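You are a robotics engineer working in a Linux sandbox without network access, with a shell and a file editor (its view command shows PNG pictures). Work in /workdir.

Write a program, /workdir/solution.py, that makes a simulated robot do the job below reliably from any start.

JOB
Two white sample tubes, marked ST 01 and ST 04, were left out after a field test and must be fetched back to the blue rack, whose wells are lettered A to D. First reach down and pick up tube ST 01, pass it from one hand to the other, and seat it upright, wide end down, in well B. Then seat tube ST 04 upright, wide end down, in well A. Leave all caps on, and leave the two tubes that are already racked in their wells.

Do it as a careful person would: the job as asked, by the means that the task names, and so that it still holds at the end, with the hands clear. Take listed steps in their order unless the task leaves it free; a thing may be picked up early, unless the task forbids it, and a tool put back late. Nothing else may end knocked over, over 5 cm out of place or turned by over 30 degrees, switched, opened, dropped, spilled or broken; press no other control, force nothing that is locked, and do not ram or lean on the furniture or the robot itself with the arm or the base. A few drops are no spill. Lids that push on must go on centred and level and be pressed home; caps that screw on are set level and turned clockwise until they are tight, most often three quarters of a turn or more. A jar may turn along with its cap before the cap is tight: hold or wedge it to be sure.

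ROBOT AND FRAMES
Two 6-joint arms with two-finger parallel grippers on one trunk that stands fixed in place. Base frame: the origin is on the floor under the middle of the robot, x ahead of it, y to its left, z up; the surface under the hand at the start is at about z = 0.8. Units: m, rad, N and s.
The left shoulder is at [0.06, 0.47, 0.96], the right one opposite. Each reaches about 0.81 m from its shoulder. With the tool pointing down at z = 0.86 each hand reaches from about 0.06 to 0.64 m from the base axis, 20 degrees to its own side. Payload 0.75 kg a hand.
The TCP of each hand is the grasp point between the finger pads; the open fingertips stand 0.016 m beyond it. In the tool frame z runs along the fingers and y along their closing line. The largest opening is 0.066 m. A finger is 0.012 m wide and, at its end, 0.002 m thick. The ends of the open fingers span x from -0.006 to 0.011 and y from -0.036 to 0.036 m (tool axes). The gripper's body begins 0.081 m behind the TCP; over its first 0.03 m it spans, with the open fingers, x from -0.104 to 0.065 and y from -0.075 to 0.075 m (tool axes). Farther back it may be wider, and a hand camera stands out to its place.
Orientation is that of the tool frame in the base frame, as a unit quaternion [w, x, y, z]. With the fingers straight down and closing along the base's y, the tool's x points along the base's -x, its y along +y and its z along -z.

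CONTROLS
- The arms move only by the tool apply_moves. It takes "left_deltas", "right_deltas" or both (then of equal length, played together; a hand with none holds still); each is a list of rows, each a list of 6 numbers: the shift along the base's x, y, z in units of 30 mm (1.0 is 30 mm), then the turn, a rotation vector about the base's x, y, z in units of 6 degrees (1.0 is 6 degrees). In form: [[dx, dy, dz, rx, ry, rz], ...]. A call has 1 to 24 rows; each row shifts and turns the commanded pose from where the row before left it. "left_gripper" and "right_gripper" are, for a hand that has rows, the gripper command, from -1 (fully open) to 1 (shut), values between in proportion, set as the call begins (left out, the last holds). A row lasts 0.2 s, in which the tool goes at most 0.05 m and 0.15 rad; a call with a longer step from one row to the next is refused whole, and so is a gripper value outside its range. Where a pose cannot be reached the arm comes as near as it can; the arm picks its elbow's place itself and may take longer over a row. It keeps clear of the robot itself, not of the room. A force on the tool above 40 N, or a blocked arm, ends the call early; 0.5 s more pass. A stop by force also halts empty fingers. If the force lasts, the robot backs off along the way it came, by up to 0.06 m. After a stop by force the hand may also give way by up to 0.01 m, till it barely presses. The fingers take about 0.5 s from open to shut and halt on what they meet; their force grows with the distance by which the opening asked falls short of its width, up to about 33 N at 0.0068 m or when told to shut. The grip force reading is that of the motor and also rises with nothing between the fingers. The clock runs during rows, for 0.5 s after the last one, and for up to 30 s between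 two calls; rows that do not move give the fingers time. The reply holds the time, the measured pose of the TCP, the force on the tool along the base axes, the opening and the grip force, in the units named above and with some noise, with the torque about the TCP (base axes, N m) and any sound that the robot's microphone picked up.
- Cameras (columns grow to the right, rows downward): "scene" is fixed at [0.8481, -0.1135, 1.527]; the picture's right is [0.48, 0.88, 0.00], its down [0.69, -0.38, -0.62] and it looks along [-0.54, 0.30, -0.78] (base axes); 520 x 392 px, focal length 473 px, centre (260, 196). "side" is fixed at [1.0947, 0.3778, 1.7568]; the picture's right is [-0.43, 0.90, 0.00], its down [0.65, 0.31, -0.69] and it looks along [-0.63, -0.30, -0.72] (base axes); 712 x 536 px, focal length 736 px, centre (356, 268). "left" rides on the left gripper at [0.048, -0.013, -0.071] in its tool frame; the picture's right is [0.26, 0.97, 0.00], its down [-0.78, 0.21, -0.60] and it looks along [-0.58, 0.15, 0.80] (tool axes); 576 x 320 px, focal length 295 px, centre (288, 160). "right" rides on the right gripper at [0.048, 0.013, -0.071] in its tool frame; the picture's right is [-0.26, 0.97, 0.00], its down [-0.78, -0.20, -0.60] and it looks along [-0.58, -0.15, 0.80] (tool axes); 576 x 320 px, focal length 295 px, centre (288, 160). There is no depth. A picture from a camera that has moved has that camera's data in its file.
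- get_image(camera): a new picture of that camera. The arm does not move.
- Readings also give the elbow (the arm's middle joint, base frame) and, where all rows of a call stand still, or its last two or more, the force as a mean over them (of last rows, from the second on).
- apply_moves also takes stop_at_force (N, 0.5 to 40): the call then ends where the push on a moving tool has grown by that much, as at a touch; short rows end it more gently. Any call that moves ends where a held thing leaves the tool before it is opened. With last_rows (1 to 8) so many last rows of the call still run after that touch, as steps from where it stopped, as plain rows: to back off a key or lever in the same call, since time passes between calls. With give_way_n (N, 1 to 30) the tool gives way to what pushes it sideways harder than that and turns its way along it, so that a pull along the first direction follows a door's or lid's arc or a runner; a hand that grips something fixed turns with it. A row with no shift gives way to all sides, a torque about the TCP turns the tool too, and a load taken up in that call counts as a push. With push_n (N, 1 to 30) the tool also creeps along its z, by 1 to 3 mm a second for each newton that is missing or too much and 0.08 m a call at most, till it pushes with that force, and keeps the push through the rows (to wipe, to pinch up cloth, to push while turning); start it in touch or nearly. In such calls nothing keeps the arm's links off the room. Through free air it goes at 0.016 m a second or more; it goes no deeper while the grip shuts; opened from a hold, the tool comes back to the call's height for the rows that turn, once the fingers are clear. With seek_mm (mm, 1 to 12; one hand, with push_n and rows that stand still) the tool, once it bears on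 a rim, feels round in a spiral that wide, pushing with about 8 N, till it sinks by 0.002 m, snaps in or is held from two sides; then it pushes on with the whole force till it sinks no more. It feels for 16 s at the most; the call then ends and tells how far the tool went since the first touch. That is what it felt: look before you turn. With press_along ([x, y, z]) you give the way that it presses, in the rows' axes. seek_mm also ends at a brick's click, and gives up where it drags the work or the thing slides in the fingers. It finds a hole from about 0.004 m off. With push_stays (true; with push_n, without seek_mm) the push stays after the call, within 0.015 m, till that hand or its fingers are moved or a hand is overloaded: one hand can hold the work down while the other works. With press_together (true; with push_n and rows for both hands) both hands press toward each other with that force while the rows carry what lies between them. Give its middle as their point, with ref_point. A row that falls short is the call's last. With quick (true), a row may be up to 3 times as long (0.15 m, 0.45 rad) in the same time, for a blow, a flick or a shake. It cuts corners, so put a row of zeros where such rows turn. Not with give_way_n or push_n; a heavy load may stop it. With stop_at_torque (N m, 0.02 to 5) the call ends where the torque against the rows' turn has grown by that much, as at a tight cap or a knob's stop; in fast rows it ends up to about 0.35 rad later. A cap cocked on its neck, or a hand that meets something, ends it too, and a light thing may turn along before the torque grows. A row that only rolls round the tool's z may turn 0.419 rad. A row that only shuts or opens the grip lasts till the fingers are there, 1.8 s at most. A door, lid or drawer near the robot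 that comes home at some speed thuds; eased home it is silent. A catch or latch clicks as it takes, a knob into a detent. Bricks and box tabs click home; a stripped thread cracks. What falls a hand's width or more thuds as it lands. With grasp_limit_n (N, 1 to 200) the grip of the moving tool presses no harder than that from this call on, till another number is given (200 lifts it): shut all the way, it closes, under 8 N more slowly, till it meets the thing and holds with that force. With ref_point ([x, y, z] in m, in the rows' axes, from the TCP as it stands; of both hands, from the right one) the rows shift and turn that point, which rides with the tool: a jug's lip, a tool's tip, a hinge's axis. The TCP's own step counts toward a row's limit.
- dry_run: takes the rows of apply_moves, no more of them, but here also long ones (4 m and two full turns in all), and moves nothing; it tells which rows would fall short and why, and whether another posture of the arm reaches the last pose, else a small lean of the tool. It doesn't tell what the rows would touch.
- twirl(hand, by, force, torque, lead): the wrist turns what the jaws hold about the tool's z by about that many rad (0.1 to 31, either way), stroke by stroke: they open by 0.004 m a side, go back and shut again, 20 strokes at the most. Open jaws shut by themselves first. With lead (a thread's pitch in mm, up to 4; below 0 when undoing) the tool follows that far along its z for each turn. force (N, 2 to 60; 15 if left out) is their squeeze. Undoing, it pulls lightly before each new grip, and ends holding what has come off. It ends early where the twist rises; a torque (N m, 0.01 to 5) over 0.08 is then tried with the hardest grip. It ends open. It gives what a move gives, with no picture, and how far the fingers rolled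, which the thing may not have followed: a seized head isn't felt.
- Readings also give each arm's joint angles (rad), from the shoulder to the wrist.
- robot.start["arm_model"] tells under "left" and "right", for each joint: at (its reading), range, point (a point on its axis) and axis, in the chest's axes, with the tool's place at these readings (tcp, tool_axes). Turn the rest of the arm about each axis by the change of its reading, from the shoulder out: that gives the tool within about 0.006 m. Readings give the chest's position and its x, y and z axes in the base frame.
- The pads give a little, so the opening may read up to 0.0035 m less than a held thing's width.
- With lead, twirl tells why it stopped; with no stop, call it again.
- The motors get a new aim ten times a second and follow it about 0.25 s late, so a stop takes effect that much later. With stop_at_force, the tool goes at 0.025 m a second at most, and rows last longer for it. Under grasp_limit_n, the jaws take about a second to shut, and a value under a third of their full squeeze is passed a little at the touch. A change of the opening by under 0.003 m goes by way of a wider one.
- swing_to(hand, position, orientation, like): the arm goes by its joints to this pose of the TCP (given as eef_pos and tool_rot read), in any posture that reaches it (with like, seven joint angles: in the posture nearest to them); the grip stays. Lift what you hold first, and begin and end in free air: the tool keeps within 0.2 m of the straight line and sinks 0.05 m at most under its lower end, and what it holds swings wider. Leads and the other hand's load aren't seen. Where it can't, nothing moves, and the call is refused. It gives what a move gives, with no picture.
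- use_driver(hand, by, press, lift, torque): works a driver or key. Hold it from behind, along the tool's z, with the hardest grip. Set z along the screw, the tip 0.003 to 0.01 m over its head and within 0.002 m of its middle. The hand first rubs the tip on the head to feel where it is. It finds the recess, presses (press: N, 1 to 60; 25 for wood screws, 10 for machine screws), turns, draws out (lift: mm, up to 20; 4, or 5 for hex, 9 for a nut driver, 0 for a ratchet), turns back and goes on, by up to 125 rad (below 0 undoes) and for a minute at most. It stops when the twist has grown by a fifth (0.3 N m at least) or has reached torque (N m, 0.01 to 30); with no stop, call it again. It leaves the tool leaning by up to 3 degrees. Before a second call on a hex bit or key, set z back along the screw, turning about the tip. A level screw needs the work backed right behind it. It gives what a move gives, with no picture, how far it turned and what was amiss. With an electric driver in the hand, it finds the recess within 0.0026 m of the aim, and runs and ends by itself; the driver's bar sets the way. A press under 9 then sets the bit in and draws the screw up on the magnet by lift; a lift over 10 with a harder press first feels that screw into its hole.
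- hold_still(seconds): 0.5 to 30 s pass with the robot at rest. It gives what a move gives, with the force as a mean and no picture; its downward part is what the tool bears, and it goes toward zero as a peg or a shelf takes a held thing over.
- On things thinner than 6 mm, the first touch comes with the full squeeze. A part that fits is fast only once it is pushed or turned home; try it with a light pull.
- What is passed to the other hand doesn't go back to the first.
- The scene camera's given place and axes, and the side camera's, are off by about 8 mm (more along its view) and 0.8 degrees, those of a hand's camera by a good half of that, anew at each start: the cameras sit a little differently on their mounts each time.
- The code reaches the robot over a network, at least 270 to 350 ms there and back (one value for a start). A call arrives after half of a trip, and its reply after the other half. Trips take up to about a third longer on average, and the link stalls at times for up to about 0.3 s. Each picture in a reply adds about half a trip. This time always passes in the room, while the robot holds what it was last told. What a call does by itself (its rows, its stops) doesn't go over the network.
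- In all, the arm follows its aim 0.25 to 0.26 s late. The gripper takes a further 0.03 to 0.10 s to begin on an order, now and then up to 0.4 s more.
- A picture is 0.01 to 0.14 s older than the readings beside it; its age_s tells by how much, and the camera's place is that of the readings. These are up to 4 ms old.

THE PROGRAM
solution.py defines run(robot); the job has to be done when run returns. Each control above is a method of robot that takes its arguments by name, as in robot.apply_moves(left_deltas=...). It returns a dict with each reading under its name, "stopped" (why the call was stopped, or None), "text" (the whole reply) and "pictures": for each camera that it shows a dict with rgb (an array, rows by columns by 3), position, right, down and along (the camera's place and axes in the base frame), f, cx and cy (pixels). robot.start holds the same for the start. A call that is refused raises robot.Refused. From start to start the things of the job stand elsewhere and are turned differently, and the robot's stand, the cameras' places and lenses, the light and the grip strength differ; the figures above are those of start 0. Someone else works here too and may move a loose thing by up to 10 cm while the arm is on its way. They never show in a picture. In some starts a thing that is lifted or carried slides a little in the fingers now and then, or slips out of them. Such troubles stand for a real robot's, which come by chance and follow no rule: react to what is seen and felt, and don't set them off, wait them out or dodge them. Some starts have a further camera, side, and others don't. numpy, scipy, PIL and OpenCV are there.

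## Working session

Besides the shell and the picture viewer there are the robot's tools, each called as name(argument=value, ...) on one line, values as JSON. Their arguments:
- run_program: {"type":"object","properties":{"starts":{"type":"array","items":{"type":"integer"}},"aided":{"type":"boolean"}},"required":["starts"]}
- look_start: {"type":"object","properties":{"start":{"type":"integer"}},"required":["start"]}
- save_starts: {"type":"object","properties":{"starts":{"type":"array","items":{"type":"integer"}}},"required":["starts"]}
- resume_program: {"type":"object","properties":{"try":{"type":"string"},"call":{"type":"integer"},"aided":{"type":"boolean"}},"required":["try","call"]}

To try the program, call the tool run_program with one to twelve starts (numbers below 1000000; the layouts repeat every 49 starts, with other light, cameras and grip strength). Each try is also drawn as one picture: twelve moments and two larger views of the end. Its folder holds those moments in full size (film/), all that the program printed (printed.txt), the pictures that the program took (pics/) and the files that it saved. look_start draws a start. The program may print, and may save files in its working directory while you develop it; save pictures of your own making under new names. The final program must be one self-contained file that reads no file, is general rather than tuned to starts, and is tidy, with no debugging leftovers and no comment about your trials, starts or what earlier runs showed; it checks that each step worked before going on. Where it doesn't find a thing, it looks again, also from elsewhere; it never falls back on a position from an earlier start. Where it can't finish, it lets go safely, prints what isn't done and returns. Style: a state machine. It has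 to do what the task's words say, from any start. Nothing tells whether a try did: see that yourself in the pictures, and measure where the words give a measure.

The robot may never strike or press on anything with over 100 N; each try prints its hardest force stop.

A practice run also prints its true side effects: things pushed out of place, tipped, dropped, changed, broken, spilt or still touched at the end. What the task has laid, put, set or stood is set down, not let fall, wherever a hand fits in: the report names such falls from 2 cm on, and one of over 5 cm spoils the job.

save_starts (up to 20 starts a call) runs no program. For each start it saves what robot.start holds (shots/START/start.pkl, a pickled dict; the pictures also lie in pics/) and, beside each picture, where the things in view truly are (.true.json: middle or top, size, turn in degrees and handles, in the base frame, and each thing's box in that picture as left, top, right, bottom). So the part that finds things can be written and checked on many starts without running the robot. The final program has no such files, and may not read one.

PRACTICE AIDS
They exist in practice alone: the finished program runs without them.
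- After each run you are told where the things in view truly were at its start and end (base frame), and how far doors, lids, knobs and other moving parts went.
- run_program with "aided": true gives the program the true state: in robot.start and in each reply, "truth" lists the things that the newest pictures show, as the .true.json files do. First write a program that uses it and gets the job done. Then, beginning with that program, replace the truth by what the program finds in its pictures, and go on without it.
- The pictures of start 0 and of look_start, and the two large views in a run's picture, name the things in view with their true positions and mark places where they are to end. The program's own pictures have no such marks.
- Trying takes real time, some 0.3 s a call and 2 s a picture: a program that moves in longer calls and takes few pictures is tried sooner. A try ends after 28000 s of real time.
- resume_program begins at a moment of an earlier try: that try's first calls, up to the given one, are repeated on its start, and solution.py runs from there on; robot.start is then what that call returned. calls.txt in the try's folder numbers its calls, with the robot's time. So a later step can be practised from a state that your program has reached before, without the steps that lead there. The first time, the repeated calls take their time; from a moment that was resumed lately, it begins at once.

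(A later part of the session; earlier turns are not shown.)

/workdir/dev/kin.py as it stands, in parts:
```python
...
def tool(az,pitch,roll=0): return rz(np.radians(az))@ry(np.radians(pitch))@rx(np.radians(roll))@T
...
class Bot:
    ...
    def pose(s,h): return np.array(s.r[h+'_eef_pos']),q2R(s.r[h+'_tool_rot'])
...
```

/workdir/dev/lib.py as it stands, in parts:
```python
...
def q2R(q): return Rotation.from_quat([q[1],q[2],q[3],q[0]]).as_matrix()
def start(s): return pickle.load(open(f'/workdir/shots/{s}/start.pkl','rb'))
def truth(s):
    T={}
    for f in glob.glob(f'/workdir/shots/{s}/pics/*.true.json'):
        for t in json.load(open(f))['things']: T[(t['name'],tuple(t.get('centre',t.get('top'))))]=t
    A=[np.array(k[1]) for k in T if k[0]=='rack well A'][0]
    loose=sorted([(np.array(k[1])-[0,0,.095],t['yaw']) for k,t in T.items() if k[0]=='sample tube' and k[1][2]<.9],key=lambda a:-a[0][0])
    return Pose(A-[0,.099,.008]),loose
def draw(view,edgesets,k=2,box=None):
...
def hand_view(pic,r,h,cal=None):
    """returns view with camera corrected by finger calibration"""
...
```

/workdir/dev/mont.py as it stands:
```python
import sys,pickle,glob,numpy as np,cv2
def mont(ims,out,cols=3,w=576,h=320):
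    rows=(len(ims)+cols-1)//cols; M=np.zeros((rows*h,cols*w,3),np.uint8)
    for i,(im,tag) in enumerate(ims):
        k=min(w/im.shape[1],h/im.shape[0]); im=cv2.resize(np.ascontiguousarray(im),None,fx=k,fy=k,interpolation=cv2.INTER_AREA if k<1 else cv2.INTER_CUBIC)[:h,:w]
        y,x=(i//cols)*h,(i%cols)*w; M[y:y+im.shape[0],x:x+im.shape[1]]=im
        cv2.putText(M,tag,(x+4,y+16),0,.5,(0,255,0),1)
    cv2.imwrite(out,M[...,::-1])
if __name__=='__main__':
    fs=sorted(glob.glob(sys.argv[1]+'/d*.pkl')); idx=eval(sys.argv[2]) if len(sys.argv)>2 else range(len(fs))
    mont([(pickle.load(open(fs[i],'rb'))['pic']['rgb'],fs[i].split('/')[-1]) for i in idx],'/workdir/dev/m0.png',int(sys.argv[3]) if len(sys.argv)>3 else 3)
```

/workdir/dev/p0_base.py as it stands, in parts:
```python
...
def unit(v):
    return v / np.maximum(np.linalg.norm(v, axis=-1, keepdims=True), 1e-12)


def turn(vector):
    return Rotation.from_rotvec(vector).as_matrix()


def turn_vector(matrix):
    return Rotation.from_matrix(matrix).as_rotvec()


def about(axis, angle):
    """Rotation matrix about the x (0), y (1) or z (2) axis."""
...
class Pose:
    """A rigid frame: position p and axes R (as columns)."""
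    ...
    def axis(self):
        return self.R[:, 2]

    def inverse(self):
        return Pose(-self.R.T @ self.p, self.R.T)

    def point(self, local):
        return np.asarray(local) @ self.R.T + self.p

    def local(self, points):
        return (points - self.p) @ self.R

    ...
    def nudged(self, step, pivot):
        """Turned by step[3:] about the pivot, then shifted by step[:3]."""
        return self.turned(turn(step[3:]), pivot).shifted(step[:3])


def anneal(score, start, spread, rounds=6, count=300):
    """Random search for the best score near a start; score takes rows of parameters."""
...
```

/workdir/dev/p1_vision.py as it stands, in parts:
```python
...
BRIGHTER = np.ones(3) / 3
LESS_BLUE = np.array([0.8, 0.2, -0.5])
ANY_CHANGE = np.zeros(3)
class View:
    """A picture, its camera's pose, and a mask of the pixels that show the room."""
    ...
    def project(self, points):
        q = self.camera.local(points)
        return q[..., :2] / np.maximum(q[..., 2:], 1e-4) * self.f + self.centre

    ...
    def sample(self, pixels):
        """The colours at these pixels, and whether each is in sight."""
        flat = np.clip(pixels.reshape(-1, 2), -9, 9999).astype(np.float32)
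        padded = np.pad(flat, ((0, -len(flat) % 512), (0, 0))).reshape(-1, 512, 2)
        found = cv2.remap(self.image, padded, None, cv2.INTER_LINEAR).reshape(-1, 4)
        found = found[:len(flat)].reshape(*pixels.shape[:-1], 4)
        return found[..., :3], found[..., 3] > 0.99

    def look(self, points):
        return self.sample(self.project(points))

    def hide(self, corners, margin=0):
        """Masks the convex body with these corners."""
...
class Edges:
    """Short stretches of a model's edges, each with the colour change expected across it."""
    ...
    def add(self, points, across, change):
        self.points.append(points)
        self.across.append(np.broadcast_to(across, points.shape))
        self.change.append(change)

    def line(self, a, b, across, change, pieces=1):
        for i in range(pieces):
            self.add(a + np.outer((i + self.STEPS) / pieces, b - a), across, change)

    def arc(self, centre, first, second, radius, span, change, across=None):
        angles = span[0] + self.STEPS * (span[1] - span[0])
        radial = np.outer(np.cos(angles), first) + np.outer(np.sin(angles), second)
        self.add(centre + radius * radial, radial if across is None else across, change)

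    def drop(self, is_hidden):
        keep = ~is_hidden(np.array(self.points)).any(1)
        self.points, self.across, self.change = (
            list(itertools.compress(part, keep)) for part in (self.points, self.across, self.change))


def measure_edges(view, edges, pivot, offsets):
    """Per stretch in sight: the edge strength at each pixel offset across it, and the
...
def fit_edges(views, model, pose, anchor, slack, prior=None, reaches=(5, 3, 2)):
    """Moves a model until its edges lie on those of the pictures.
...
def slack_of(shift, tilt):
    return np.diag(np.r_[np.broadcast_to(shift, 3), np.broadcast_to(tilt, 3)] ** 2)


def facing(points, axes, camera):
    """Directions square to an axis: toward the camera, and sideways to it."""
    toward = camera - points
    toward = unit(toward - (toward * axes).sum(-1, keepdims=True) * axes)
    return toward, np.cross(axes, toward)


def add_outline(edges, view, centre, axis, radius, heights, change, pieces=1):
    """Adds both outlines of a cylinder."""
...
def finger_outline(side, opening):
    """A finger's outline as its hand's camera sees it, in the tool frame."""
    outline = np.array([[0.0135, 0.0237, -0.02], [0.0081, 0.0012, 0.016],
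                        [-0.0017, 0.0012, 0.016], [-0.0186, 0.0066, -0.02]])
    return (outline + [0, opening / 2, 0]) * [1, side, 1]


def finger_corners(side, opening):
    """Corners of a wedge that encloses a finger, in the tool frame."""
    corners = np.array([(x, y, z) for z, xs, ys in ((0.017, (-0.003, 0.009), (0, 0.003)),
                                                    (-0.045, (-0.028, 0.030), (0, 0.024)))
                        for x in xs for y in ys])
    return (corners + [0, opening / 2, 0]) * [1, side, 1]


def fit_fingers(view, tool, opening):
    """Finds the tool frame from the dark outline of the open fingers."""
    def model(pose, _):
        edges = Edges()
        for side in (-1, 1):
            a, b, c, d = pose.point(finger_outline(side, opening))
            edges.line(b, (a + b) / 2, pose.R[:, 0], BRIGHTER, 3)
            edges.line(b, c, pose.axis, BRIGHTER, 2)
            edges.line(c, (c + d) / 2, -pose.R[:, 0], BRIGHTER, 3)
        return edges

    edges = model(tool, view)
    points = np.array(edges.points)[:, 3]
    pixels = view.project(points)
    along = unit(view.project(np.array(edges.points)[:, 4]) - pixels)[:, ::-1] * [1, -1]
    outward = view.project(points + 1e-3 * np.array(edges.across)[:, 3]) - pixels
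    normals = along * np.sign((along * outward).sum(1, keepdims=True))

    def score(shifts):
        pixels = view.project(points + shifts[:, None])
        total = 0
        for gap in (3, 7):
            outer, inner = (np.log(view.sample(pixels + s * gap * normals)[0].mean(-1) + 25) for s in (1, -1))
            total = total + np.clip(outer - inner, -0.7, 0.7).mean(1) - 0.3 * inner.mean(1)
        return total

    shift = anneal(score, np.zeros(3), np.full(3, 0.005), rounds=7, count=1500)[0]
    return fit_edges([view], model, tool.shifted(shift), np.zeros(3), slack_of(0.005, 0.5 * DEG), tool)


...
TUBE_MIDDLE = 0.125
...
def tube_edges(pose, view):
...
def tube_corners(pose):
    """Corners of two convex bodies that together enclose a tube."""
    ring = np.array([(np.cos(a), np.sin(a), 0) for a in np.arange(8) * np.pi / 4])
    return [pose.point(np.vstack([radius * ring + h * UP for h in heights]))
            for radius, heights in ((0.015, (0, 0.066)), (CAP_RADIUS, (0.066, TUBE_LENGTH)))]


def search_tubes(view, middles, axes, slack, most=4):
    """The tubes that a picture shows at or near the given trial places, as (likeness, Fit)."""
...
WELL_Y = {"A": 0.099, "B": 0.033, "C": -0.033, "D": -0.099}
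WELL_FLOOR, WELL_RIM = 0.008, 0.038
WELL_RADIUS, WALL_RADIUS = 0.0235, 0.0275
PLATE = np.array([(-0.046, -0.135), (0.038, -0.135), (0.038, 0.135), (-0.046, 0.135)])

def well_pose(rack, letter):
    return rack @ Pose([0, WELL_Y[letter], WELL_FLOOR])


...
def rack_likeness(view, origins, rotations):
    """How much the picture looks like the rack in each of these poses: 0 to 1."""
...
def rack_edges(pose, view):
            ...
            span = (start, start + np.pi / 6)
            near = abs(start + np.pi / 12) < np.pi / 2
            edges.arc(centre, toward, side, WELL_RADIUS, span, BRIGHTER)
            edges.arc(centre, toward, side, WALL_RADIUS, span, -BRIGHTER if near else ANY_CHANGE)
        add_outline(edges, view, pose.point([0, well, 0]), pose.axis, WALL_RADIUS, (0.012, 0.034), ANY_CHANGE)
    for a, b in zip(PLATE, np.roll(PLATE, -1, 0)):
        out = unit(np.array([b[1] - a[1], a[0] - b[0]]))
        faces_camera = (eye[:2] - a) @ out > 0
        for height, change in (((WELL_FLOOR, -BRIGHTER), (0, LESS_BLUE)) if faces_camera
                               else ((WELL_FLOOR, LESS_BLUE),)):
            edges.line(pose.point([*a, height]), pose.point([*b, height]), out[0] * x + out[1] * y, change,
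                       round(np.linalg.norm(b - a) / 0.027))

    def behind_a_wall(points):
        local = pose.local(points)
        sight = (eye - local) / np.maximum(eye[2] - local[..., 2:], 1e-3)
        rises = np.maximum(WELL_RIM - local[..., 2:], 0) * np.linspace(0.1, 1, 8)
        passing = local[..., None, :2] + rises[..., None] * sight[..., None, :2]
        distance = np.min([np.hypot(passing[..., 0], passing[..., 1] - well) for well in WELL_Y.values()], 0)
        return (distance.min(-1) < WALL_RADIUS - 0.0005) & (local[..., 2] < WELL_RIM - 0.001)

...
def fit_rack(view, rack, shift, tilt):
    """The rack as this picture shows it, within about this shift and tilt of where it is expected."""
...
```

View /workdir/dev/m0.png

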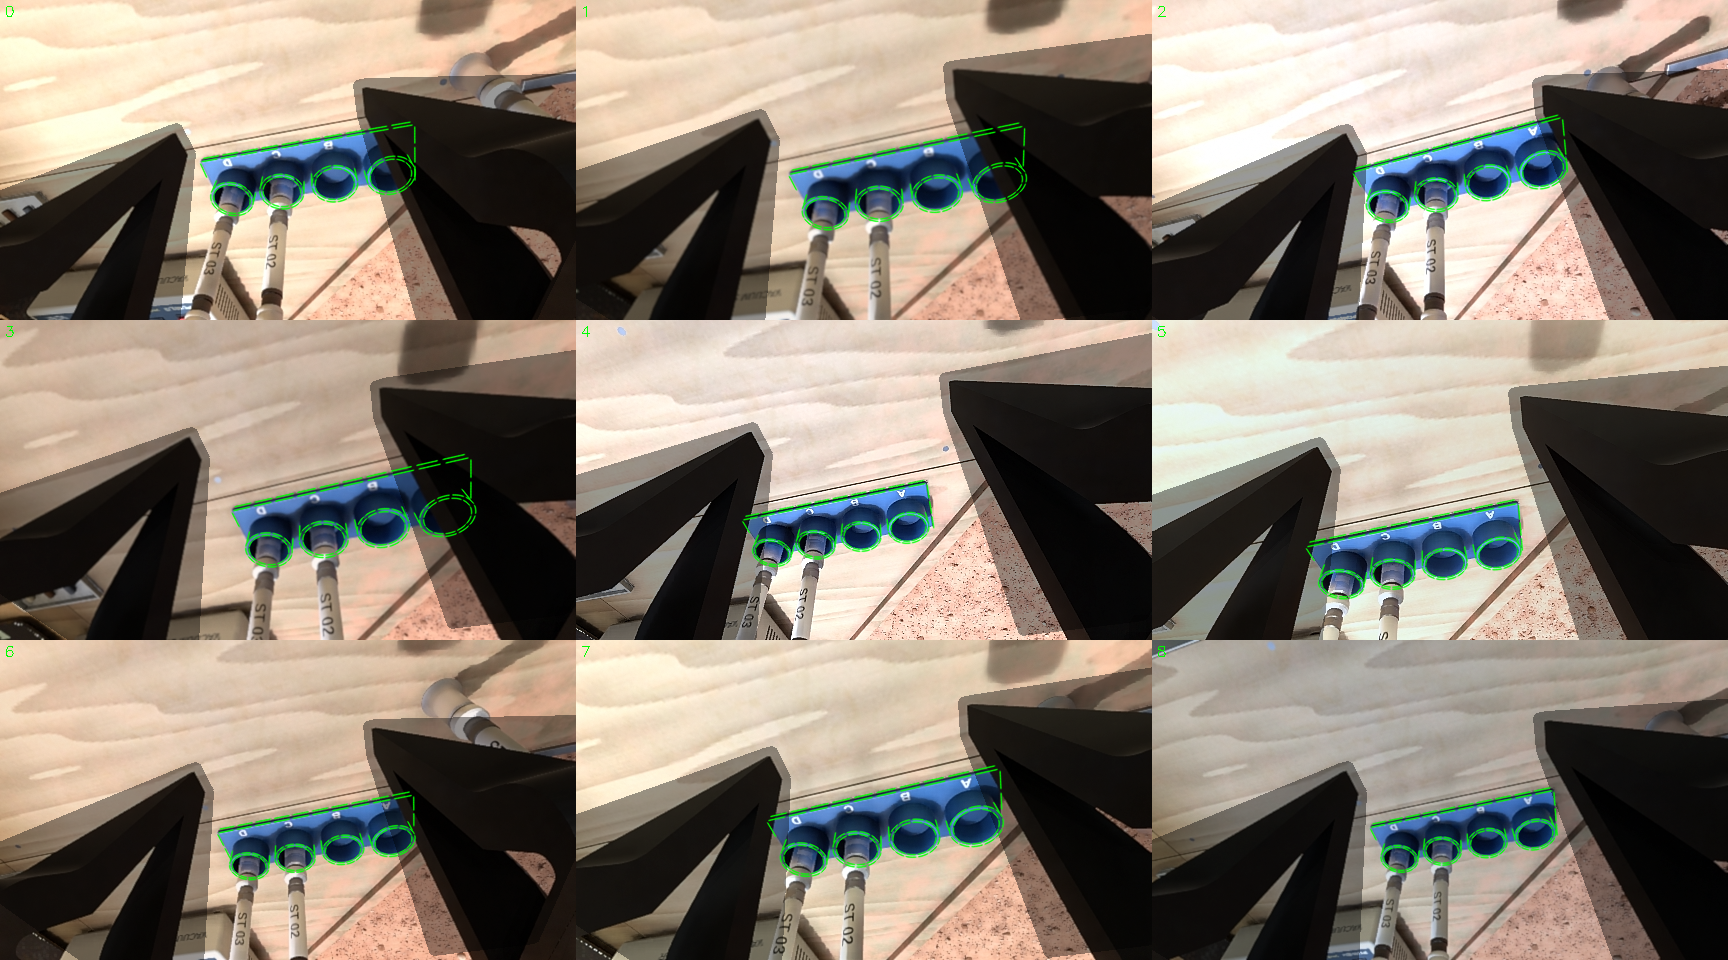

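```bash
cd /workdir; cat > dev/ba.py <<'E'
from lib import *
def ba(samples,model,params,sig,iters=5,reach=3,verbose=True):
    """samples: dict(view,pose,prior,slack,anchor,extra). model(pose,view,params,extra)->Edges (no dropping), optional .keep"""
    params=np.array(params,float); p0=params.copy(); n=len(params)
    for it in range(iters):
        H=np.diag(1/np.array(sig)**2); g=-H@(params-p0); tot=[0,0]; drifts=[]
        for S in samples:
            v=S['view']
            def m(pose,view):
                e=model(pose,view,params,S)
                if hasattr(e,'keep'): e.drop(lambda p:~e.keep[:,None])
                return e
            f=fit_edges([v],m,S['pose'],S['anchor'],S['slack'],S['prior'],(3,2) if it==0 else (2,)); S['pose']=pose=f.pose; S['fit']=f
            e=model(pose,v,params,S); P=np.array(e.points); keep=getattr(e,'keep',np.ones(len(P),bool))
            pix=v.project(P); nrm=unit(np.gradient(pix,axis=1))[...,::-1]*[1,-1]; out=v.project(P+1e-4*np.array(e.across))-pix
            nrm*=np.sign((nrm*out).sum((1,2)))[:,None,None]
            usable=v.sample(pix)[1].all(1)&(v.camera.local(P[:,3])[:,2]>.02)
            off=np.arange(-6,6.1,.5); piv=pose.point(S['anchor']); st,mo=measure_edges(v,e,piv,off)
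            if len(st)!=usable.sum() or len(st)<6: continue
            G=np.zeros((len(P),n))
            for k in range(n):
                q=params.copy(); q[k]+=1e-5; G[:,k]=((v.project(np.array(model(pose,v,q,S).points)[:,3])-pix[:,3])*nrm[:,3]).sum(1)/1e-5
            G=G[usable]; b,h,a=st[:,:-2],st[:,1:-1],st[:,2:]; pk=(h>b)&(h>=a)&(np.minimum(a,b)>0); pl=off[1:-1]+.25*(a-b)/np.maximum(2*h-a-b,1e-6)
            w=pk*(h/(h+10))/(1+(pl/(reach/2))**2)**2; i=w.argmax(1); r=np.arange(len(i)); w=w[r,i]/.35**2*keep[usable]; y=pl[r,i]
            K=np.linalg.inv(S['slack']); dr=np.r_[piv-S['prior'].point(S['anchor']),turn_vector(pose.R@S['prior'].R.T)]; drifts.append(dr)
            A=K+mo.T@(mo*w[:,None]); B=mo.T@(G*w[:,None]); ga=mo.T@(w*y)-K@dr; Ai=np.linalg.inv(A)
            H+=G.T@(G*w[:,None])-B.T@Ai@B; g+=G.T@(w*y)-B.T@Ai@ga; tot[0]+=f.found; tot[1]+=f.in_sight
        params+=np.linalg.solve(H,g)
        if verbose and it in(0,iters-2,iters-1): print(it,tot,(params*1000).round(2).tolist(),'drift',(np.mean(drifts,0)*[1e3,1e3,1e3,57,57,57]).round(1),(np.std(drifts,0)*[1e3,1e3,1e3,57,57,57]).round(1))
    return params
E
cat > dev/t7.py <<'E'
from ba import *
S=[]
for s in range(60):
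    d=start(s)
    for h in('left','right'):
        v=View(d['pictures'][h]); tool=Pose(d[h+'_eef_pos'],q2R(d[h+'_tool_rot'])); f=fit_fingers(v,tool,d[h+'_width'])
        S.append(dict(view=v,pose=f.pose,prior=tool,slack=slack_of(.004,.5*DEG),anchor=tool.local(v.camera.p),w=d[h+'_width']))
def model(pose,v,p,S):
    e=Edges()
    for side in(-1,1):
        o=np.array([[p[0],p[1],-.02],[p[2],p[3],p[8]],[p[4],p[5],p[9]],[p[6],p[7],-.02],[p[10],p[11],p[8]],[p[12],p[13],p[9]]])
        a,b,c,d,b2,c2=pose.point((o+[0,S['w']/2,0])*[1,side,1])
        e.line(b2,(a+b2)/2,pose.R[:,0],BRIGHTER,3); e.line(b,c,pose.axis,BRIGHTER,2); e.line(c2,(c2+d)/2,-pose.R[:,0],BRIGHTER,3)
    return e
p=ba(S,model,[.0135,.0237,.0081,.0012,-.0017,.0012,-.0186,.0066,.016,.016,.0081,.0012,-.0017,.0012],[.005]*8+[.00001]*2+[.005]*4,12,5)
ims=[(draw(s['view'],[model(s['pose'],s['view'],p,s)],2,10),'') for s in S[:4]]
mont(ims,'dev/m0.png',2,800,300)
E
python3 dev/t7.py
```

```text
0 [1582, 1920] [16.91, 15.74, 8.1, 0.02, -1.7, -0.03, -12.76, 3.02, 16.0, 16.0, 8.96, 2.01, -0.63, -0.08] drift [ 0.2  0.  -3.3 -0.   0.1  0. ] [4.3 3.3 4.6 0.2 0.1 0.3]
10 [1757, 1920] [16.84, 16.18, 7.93, -0.18, -1.51, -0.19, -12.84, 3.01, 16.0, 16.0, 9.22, 1.52, -0.46, -0.26] drift [-0.   0.1  0.2  0.   0.  -0. ] [4.  3.1 3.9 0.2 0.2 0.3]
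11 [1757, 1920] [16.84, 16.18, 7.93, -0.18, -1.51, -0.18, -12.84, 3.0, 16.0, 16.0, 9.22, 1.52, -0.46, -0.26] drift [-0.   0.1  0.2  0.   0.  -0. ] [4.  3.1 3.9 0.2 0.2 0.3]
```

View /workdir/dev/m0.png

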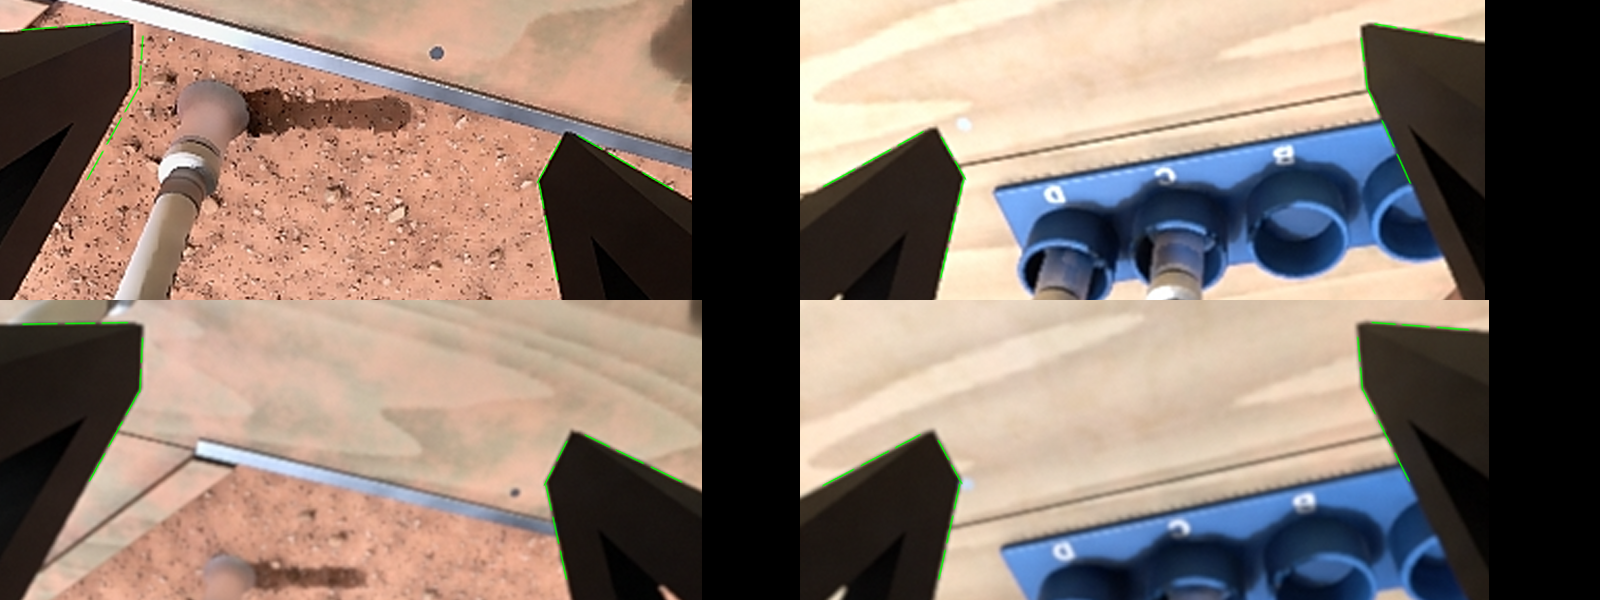

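```bash
cd /workdir; python3 - <<'E'
s=open('dev/p1_vision.py').read()
s=s.replace("""    outline = np.array([[0.0135, 0.0237, -0.02], [0.0081, 0.0012, 0.016],
                        [-0.0017, 0.0012, 0.016], [-0.0186, 0.0066, -0.02]])""","""    outline = np.array([[0.0130, 0.0088, -0.002], [0.0092, 0.0015, 0.016], [0.0080, -0.0002, 0.016],
                        [-0.0005, -0.0002, 0.016], [-0.0067, 0.0014, -0.002]])""")
s=s.replace("""            a, b, c, d = pose.point(finger_outline(side, opening))
            edges.line(b, (a + b) / 2, pose.R[:, 0], BRIGHTER, 3)
            edges.line(b, c, pose.axis, BRIGHTER, 2)
            edges.line(c, (c + d) / 2, -pose.R[:, 0], BRIGHTER, 3)""","""            a, b, c, d, e = pose.point(finger_outline(side, opening))
            edges.line(a, b, pose.R[:, 0], BRIGHTER, 3)
            edges.line(c, d, pose.axis, BRIGHTER, 2)
            edges.line(d, e, -pose.R[:, 0], BRIGHTER, 3)""")
s=s.replace("""((0.017, (-0.003, 0.009), (0, 0.003)),
                                                    (-0.045, (-0.028, 0.030), (0, 0.024)))""","""((0.016, (-0.001, 0.010), (0, 0.002)),
                                                    (-0.045, (-0.022, 0.027), (0, 0.024)))""")
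s=s.replace("slack_of(0.005, 0.5 * DEG), tool)","slack_of(0.005, 0.5 * DEG), tool,\n                     (8, 5, 3, 2))")
open('dev/p1_vision.py','w').write(s)
E
cat > dev/t8.py <<'E'
from ba import *
S=[]
def hide_racked(v,pose):
    for w in 'CD':
        for c in tube_corners(well_pose(pose,w)): v.hide(c[well_pose(pose,w).local(c)[:,2]>.03] if 0 else np.array([p if well_pose(pose,w).local(p)[2]>.03 else p+.03*pose.axis for p in c]),1)
bad=0
for s in range(60):
    d=start(s); rack,loose=truth(s)
    for cam in('scene','side'):
        v=View(d['pictures'][cam]); f=fit_rack(v,rack,.015,DEG); hide_racked(v,f.pose)
        if f.support>.55: S.append(dict(view=v,pose=f.pose,prior=rack,slack=slack_of(.009,.55*DEG),anchor=rack.local(v.camera.p),s=s,cam=cam))
    v=hand_view(d['pictures']['right'],d,'right'); bad+=v.ffit.support<.9
    sc=lambda x:rack_likeness(v,v.camera.p+np.einsum('nij,j->ni',turn(x[:,3:]),rack.p-v.camera.p)+x[:,:3],turn(x[:,3:])@rack.R)
    x,l=anneal(sc,np.zeros(6),[.005]*3+[4*DEG]*3,7,500)
    g=fit_rack(v,rack.nudged(x,v.camera.p),.008,3*DEG); hide_racked(v,g.pose)
    S.append(dict(view=v,pose=g.pose,prior=rack,slack=slack_of(.02,5*DEG),anchor=rack.local(v.camera.p),s=s,cam='right'))
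print(len(S),bad)
pickle.dump([{k:v for k,v in s.items() if k in('s','cam')} for s in S],open('/tmp/x.pkl','wb'))
def model(pose,view,p,S):
    xm,xp,yh,ztop,zfar,zbot,zrim,ri,ro,rw,zfarrim=p
    PL=np.array([(xm,-yh),(xp,-yh),(xp,yh),(xm,yh)])
    edges=Edges(); x,y=pose.R[:,0],pose.R[:,1]; eye=pose.local(view.camera.p)
    for well in WELL_Y.values():
        centre=pose.point([0,well,zrim]); toward,side=facing(centre,pose.axis,view.camera.p)
        for st in np.arange(-6,6)*np.pi/6:
            span=(st,st+np.pi/6); near=abs(st+np.pi/12)<np.pi/2
            edges.arc(centre+(0 if near else zfarrim)*pose.axis,toward,side,ri,span,BRIGHTER); edges.arc(centre,toward,side,ro,span,-BRIGHTER if near else ANY_CHANGE)
        add_outline(edges,view,pose.point([0,well,0]),pose.axis,rw,(.012,.034),ANY_CHANGE)
    for a,b,a0,b0 in zip(PL,np.roll(PL,-1,0),PLATE,np.roll(PLATE,-1,0)):
        out=unit(np.array([b[1]-a[1],a[0]-b[0]])); fc=(eye[:2]-a0)@out>0
        for h,ch in(((ztop,-BRIGHTER),(zbot,LESS_BLUE)) if fc else((zfar,LESS_BLUE),)):
            edges.line(pose.point([*a,h]),pose.point([*b,h]),out[0]*x+out[1]*y,ch,round(np.linalg.norm(b0-a0)/.027))
    local=pose.local(np.array(edges.points)); sight=(eye-local)/np.maximum(eye[2]-local[...,2:],1e-3)
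    rises=np.maximum(WELL_RIM-local[...,2:],0)*np.linspace(.1,1,8); ps=local[...,None,:2]+rises[...,None]*sight[...,None,:2]
    dist=np.min([np.hypot(ps[...,0],ps[...,1]-w) for w in WELL_Y.values()],0)
    edges.keep=~((dist.min(-1)<rw-.0005)&(local[...,2]<WELL_RIM-.004)).any(1)
    return edges
p=ba(S,model,[-.046,.038,.135,.008,.008,0,.038,.0235,.0275,.0275,0],[.003]*6+[1e-6]+[.003]*3+[1e-6],9,3)
for cam in('scene','side','right'):
    D=np.array([np.r_[s['pose'].p-s['prior'].p,turn_vector(s['pose'].R)]*[1e3,1e3,1e3,57,57,57] for s in S if s['cam']==cam]); print(cam,D.mean(0).round(1),D.std(0).round(1))
ims=[(draw(s['view'],[(lambda e:(e.drop(lambda p:~e.keep[:,None]),e)[1])(model(s['pose'],s['view'],p,s))],4,5),'') for s in [S[i] for i in(2,19,23,26)]]
mont(ims,'dev/m0.png',2,800,450)
E
time python3 dev/t8.py
```

```text
179 0
0 [13853, 18808] [-45.44, 37.14, 134.51, 7.57, 7.34, 1.47, 38.0, 23.83, 27.37, 27.24, 0.0] drift [ -3.1   0.1 -10.6  -0.1  -0.8  -0. ] [9.7 4.9 7.5 1.2 2.  1.2]
7 [14553, 18845] [-45.32, 37.03, 134.39, 7.63, 7.49, 1.69, 38.0, 23.88, 27.25, 27.18, 0.0] drift [-2.1 -0.3 -2.7  0.1 -0.6  0. ] [7.  4.6 7.1 1.2 1.4 1.2]
8 [14556, 18848] [-45.32, 37.02, 134.39, 7.62, 7.51, 1.69, 38.0, 23.88, 27.25, 27.18, 0.0] drift [-2.1 -0.3 -2.7  0.1 -0.6  0. ] [7.  4.6 7.1 1.2 1.4 1.2]
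scene [ 2.   0.1  0.7 -0.  -0.   0. ] [9.  8.5 8.4 0.4 0.4 0.4]
side [ 1.7  1.  -0.7  0.1 -0.   0. ] [6.8 5.5 5.9 0.3 0.3 0.3]
right [-0.5  0.4 -0.2  0.3 -1.8 -0. ] [ 9.5 12.3  7.8  2.   1.9  2. ]
real	4m21.186s
user	4m15.686s
sys	0m5.635s
```

View /workdir/dev/m0.png

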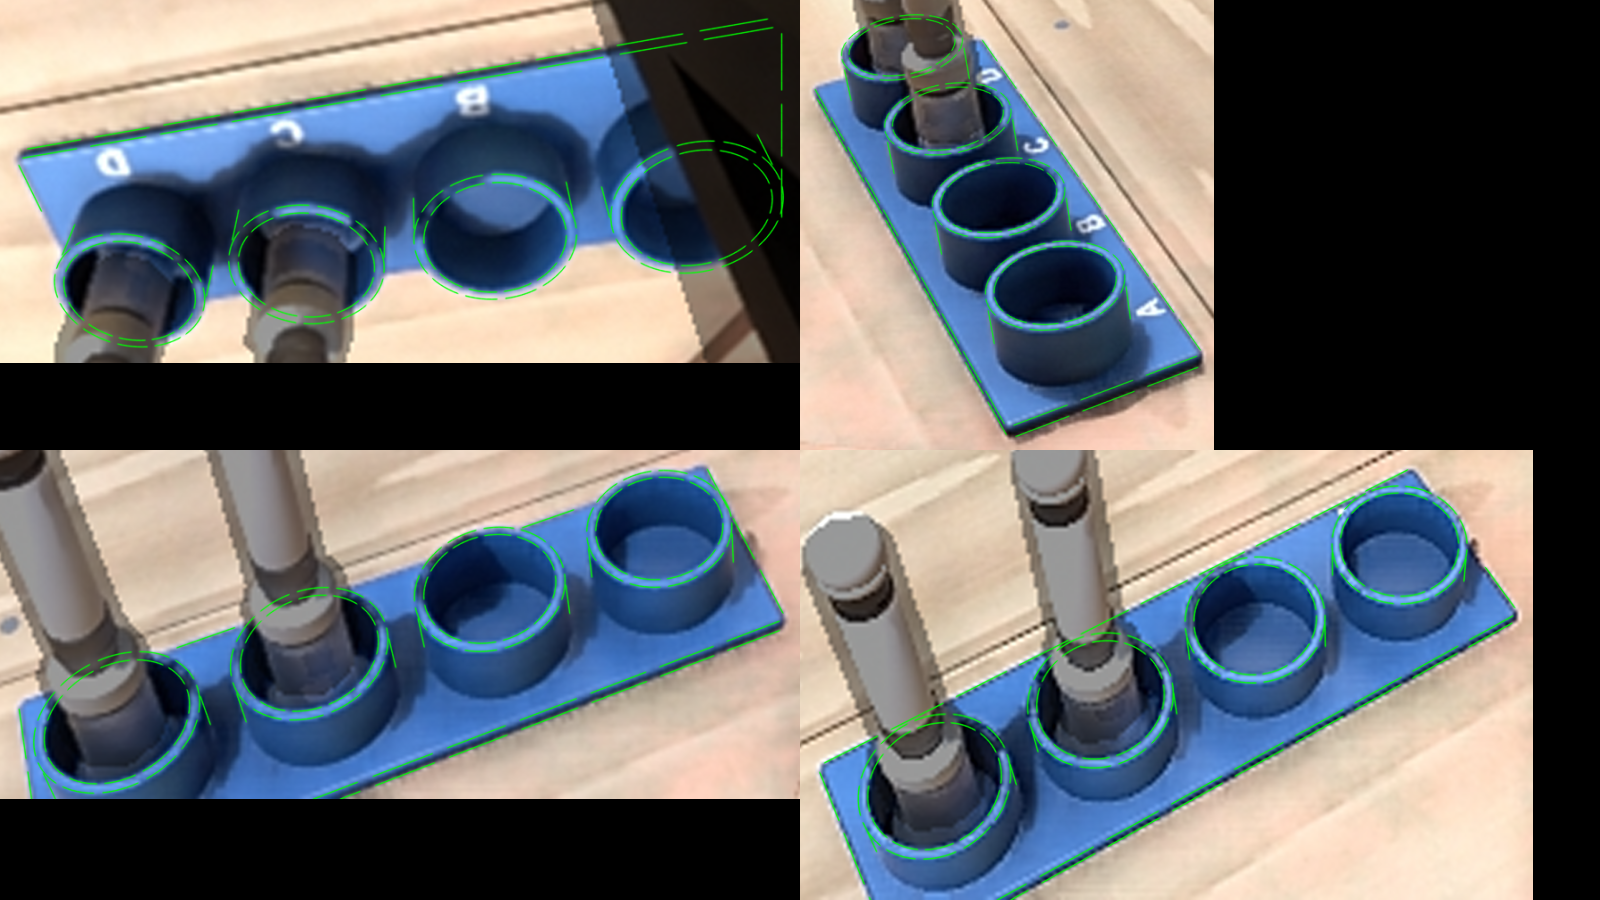

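```bash
cd /workdir; python3 - <<'E'
s=open('dev/p1_vision.py').read()
s=s.replace("WELL_RADIUS, WALL_RADIUS = 0.0235, 0.0275","WELL_RADIUS, WALL_RADIUS = 0.0239, 0.0272")
s=s.replace("[(-0.046, -0.135), (0.038, -0.135), (0.038, 0.135), (-0.046, 0.135)]","[(-0.0453, -0.1344), (0.037, -0.1344), (0.037, 0.1344), (-0.0453, 0.1344)]")
s=s.replace("""(((WELL_FLOOR, -BRIGHTER), (0, LESS_BLUE)) if faces_camera
                               else ((WELL_FLOOR, LESS_BLUE),)):""","""(((0.0076, -BRIGHTER), (0.0017, LESS_BLUE)) if faces_camera
                               else ((0.0076, LESS_BLUE),)):""")
s=s.replace("(local[..., 2] < WELL_RIM - 0.001)","(local[..., 2] < WELL_RIM - 0.004)")
open('dev/p1_vision.py','w').write(s)
E
cat > dev/t9.py <<'E'
from lib import *
gx,gy=np.meshgrid(np.arange(.18,.85,.004),np.arange(-.4,.6,.004)); G=np.c_[gx.ravel(),gy.ravel(),np.full(gx.size,.8+TUBE_MIDDLE)]
R=[];ims=[];T=0
for s in range(0,60):
    d=start(s); rack,loose=truth(s)
    for cam in('scene','side'):
        v=View(d['pictures'][cam]); f=fit_rack(v,rack,.012,.5*DEG); v.camera=rack@f.pose.inverse()@v.camera
        t=time.time(); F=search_tubes(v,G,np.tile(UP,(len(G),1)),slack_of((.01,.01,.003),.7*DEG),7); T+=time.time()-t
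        tr=[l[0] for l in loose]+[well_pose(rack,w).p for w in'CD']; hit=set()
        for l,f in F:
            e=[np.linalg.norm(f.pose.at(.125)[:2]-p[:2]) for p in tr]; k=int(np.argmin(e)); ok=e[k]<.02
            R.append((s,cam=='side',k if ok else -1,l,f.support,f.in_sight,e[k]))
            if ok: hit.add(k)
            if (not ok and l>.45 and f.support>.5) or (ok and k<2 and (l<.55 or f.support<.6)): ims.append((draw(v,[tube_edges(f.pose,v)],3,15),f'{s}{cam} {k if ok else -1} {l:.2f} {f.support:.2f}'))
        for k in(0,1):
            if k not in hit: ims.append((draw(v,[tube_edges(Pose(tr[k]),v)],3,15),f'{s}{cam} MISS {k}'))
R=np.array(R); print('time',T/120)
for k in(0,1,2,3,-1):
    r=R[R[:,2]==k]; print(k,len(r),'like',np.percentile(r[:,3],[0,5,50,95,100]).round(2),'sup',np.percentile(r[:,4],[0,5,50,95,100]).round(2),'err',(np.percentile(r[:,6],[50,90,100])*1000).round(1))
print(len(ims)); mont(ims[:24],'dev/m0.png',8,220,330)
E
time python3 dev/t9.py
```

```text
time 0.8492873926957448
0 120 like [0.68 0.78 0.94 1.   1.  ] sup [0.76 0.82 0.91 0.97 1.  ] err [1.1 2.6 6.8]
1 120 like [0.54 0.78 0.93 0.98 1.  ] sup [0.76 0.82 0.94 1.   1.  ] err [0.9 2.2 6.4]
2 122 like [0.29 0.76 0.89 0.98 0.99] sup [0.56 0.74 0.88 0.94 0.94] err [ 6.6 12.  18.8]
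3 111 like [-0.01  0.61  0.85  0.96  1.  ] sup [0.4  0.74 0.85 0.94 0.97] err [ 6.5 11.5 18.3]
-1 367 like [-0.46  0.07  0.39  0.62  0.84] sup [0.09 0.22 0.42 0.59 0.79] err [ 94.9 248.4 418.9]
20
real	2m17.472s
user	2m13.733s
sys	0m8.035s
```

View /workdir/dev/m0.png

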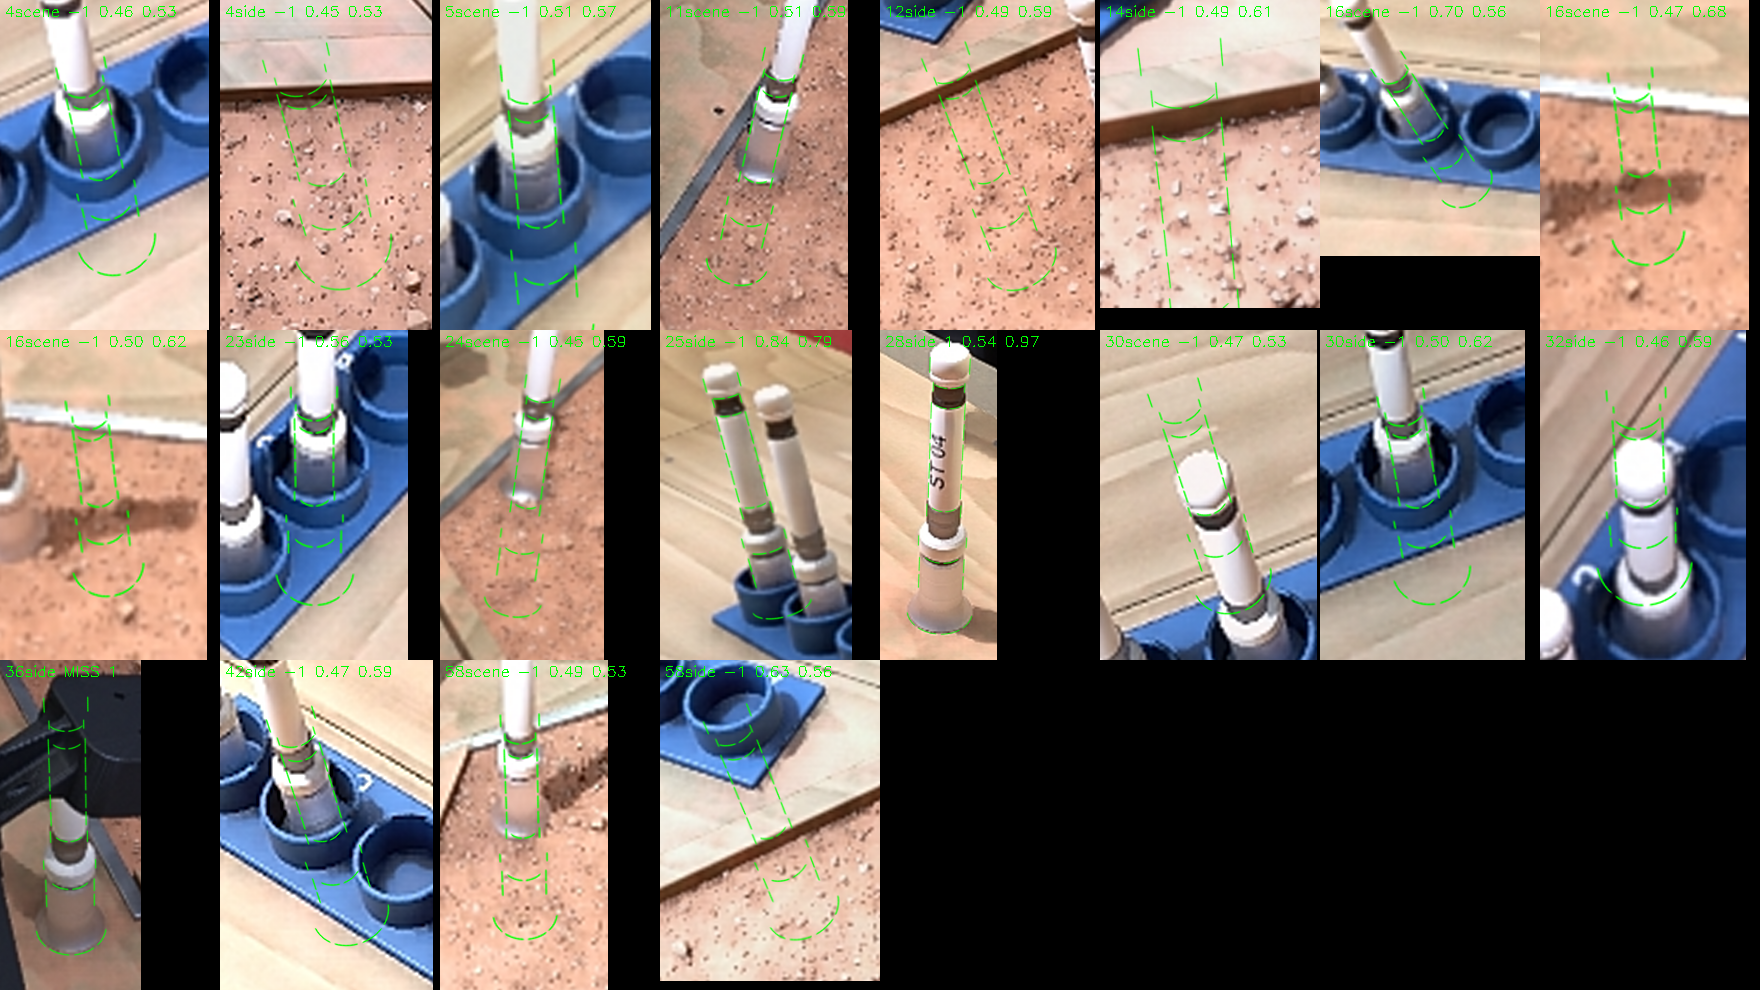

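```bash
cd /workdir; cat > dev/t10.py <<'E'
from lib import *
def unwrap(v,pose,k=10):
    toward,side=facing(pose.at(.125),pose.axis,v.camera.p)
    z=np.arange(98,152,1/k)/1000; a=np.arange(-12,12,1/k)/9.5
    P=pose.at(z)[None]+.0095*(np.cos(a)[:,None,None]*toward+np.sin(a)[:,None,None]*side)
    return v.look(P)[0].clip(0,255).astype(np.uint8)
ims=[]
def find(v,p,n=20000):
    m=p+.125*UP+RANDOM.normal(size=(n,3))*.015; a=unit(UP+RANDOM.normal(size=(n,3))*3*DEG)
    return search_tubes(v,m,a,slack_of(.015,4*DEG),2)
for run in('runs/005_start8','runs/005_start6'):
    fs=sorted(glob.glob(run+'/d*.pkl')); d=pickle.load(open(fs[2],'rb')); cal=hand_view(d['pic'],d['r'],'left').cal
    p=np.array([t['centre'] for t in d['truth'] if t['name']=='sample tube'][0])-.095*UP
    for i in range(4,12):
        d=pickle.load(open(fs[i],'rb')); v=hand_view(d['pic'],d['r'],'left',cal); F=find(v,p); l,f=F[0]
        print(i,round(l,2),f.found,f.in_sight,((f.pose.at(.11)-p-.11*UP)*1000).round(1),(f.pose.axis[:2]/DEG).round(1),(f.error*[1e3,1e3,1e3,57,57,57]).round(1))
        if i in(8,): ims.append((unwrap(v,f.pose),''))
for s in range(60):
    d=start(s); rack,loose=truth(s)
    for h in('left','right'):
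        v=hand_view(d['pictures'][h],d,h); p,yaw=loose[1]; n=about(2,(yaw-90)*DEG)[:,0]; t=unit((v.camera.p-p)*[1,1,0])
        if n@t>.8 and v.look(p+np.outer([.1,.15],UP))[1].all():
            F=find(v,p)
            if F and F[0][0]>.6: ims.append((unwrap(v,F[0][1].pose),f'{s}{h}'))
    for h in('side',):
        v=View(d['pictures'][h]); p,yaw=loose[1]; n=about(2,(yaw-90)*DEG)[:,0]; t=unit((v.camera.p-p)*[1,1,0])
        if n@t>.95:
            F=find(v,p)
            if F and F[0][0]>.6: ims.append((unwrap(v,F[0][1].pose),f'{s}{h}'))
mont(ims[:9],'dev/m0.png',3,540,240)
E
python3 dev/t10.py
```

```text
4 0.7 25 27 [ 3.6 -7.6 10.9] [-1.6  2.1] [1.5 0.7 1.6 0.3 0.6 4. ]
5 0.65 34 34 [ 1.9 -4.8 12.3] [-2.4  2.4] [1.  0.4 0.5 0.2 0.4 4. ]
6 0.68 32 34 [-1.6 -0.9 13.4] [-2.3  2.2] [0.6 0.3 0.1 0.2 0.4 4. ]
7 0.5 25 27 [-1.4 -1.  11.4] [-1.9  2.3] [0.5 0.2 0.2 0.3 0.7 4. ]
8 0.74 22 27 [-8.4  1.  14.5] [-3.9  3.8] [0.2 0.1 0.2 0.4 0.8 4. ]
9 0.44 15 21 [-7.1 -0.5 10.6] [-1.3  2.4] [0.7 0.3 0.2 0.4 0.9 4. ]
10 0.18 11 16 [-6.   0.7  0.7] [ 4.1 -0.2] [1.1 0.5 0.3 0.4 0.6 4. ]
11 0.54 20 21 [-2.9 -2.1  9.4] [-4.   3.3] [0.3 0.1 0.1 0.3 0.5 4. ]
4 0.79 24 24 [ -2.6 -12.9   8.3] [1.5 6.5] [1.5 0.6 1.5 0.2 0.8 4. ]
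5 0.74 31 31 [0.2 1.  8.4] [0.1 6.4] [1.3 0.4 0.7 0.2 0.7 4. ]
6 0.71 29 34 [ 3.3 17.4  7.6] [-2.3  6.5] [0.7 0.2 0.1 0.2 0.8 4. ]
7 0.61 25 28 [-0.4 19.6  4.9] [0.9 5.7] [0.4 0.1 0.1 0.1 0.5 4. ]
8 0.85 23 28 [ 5.1 27.7  7.8] [1.  4.9] [0.3 0.1 0.2 0.2 0.8 4. ]
9 0.68 21 23 [ 4.6 26.1  6.8] [2.1 4.8] [0.2 0.1 0.1 0.2 0.7 4. ]
10 0.09 11 18 [-12.8  23.2  -7.1] [-6.1  7.6] [1.2 0.2 0.1 0.4 0.9 3.9]
11 0.57 20 22 [ 1.2 13.9  5.4] [-1.5  6.6] [0.3 0.1 0.1 0.2 0.8 4. ]
```

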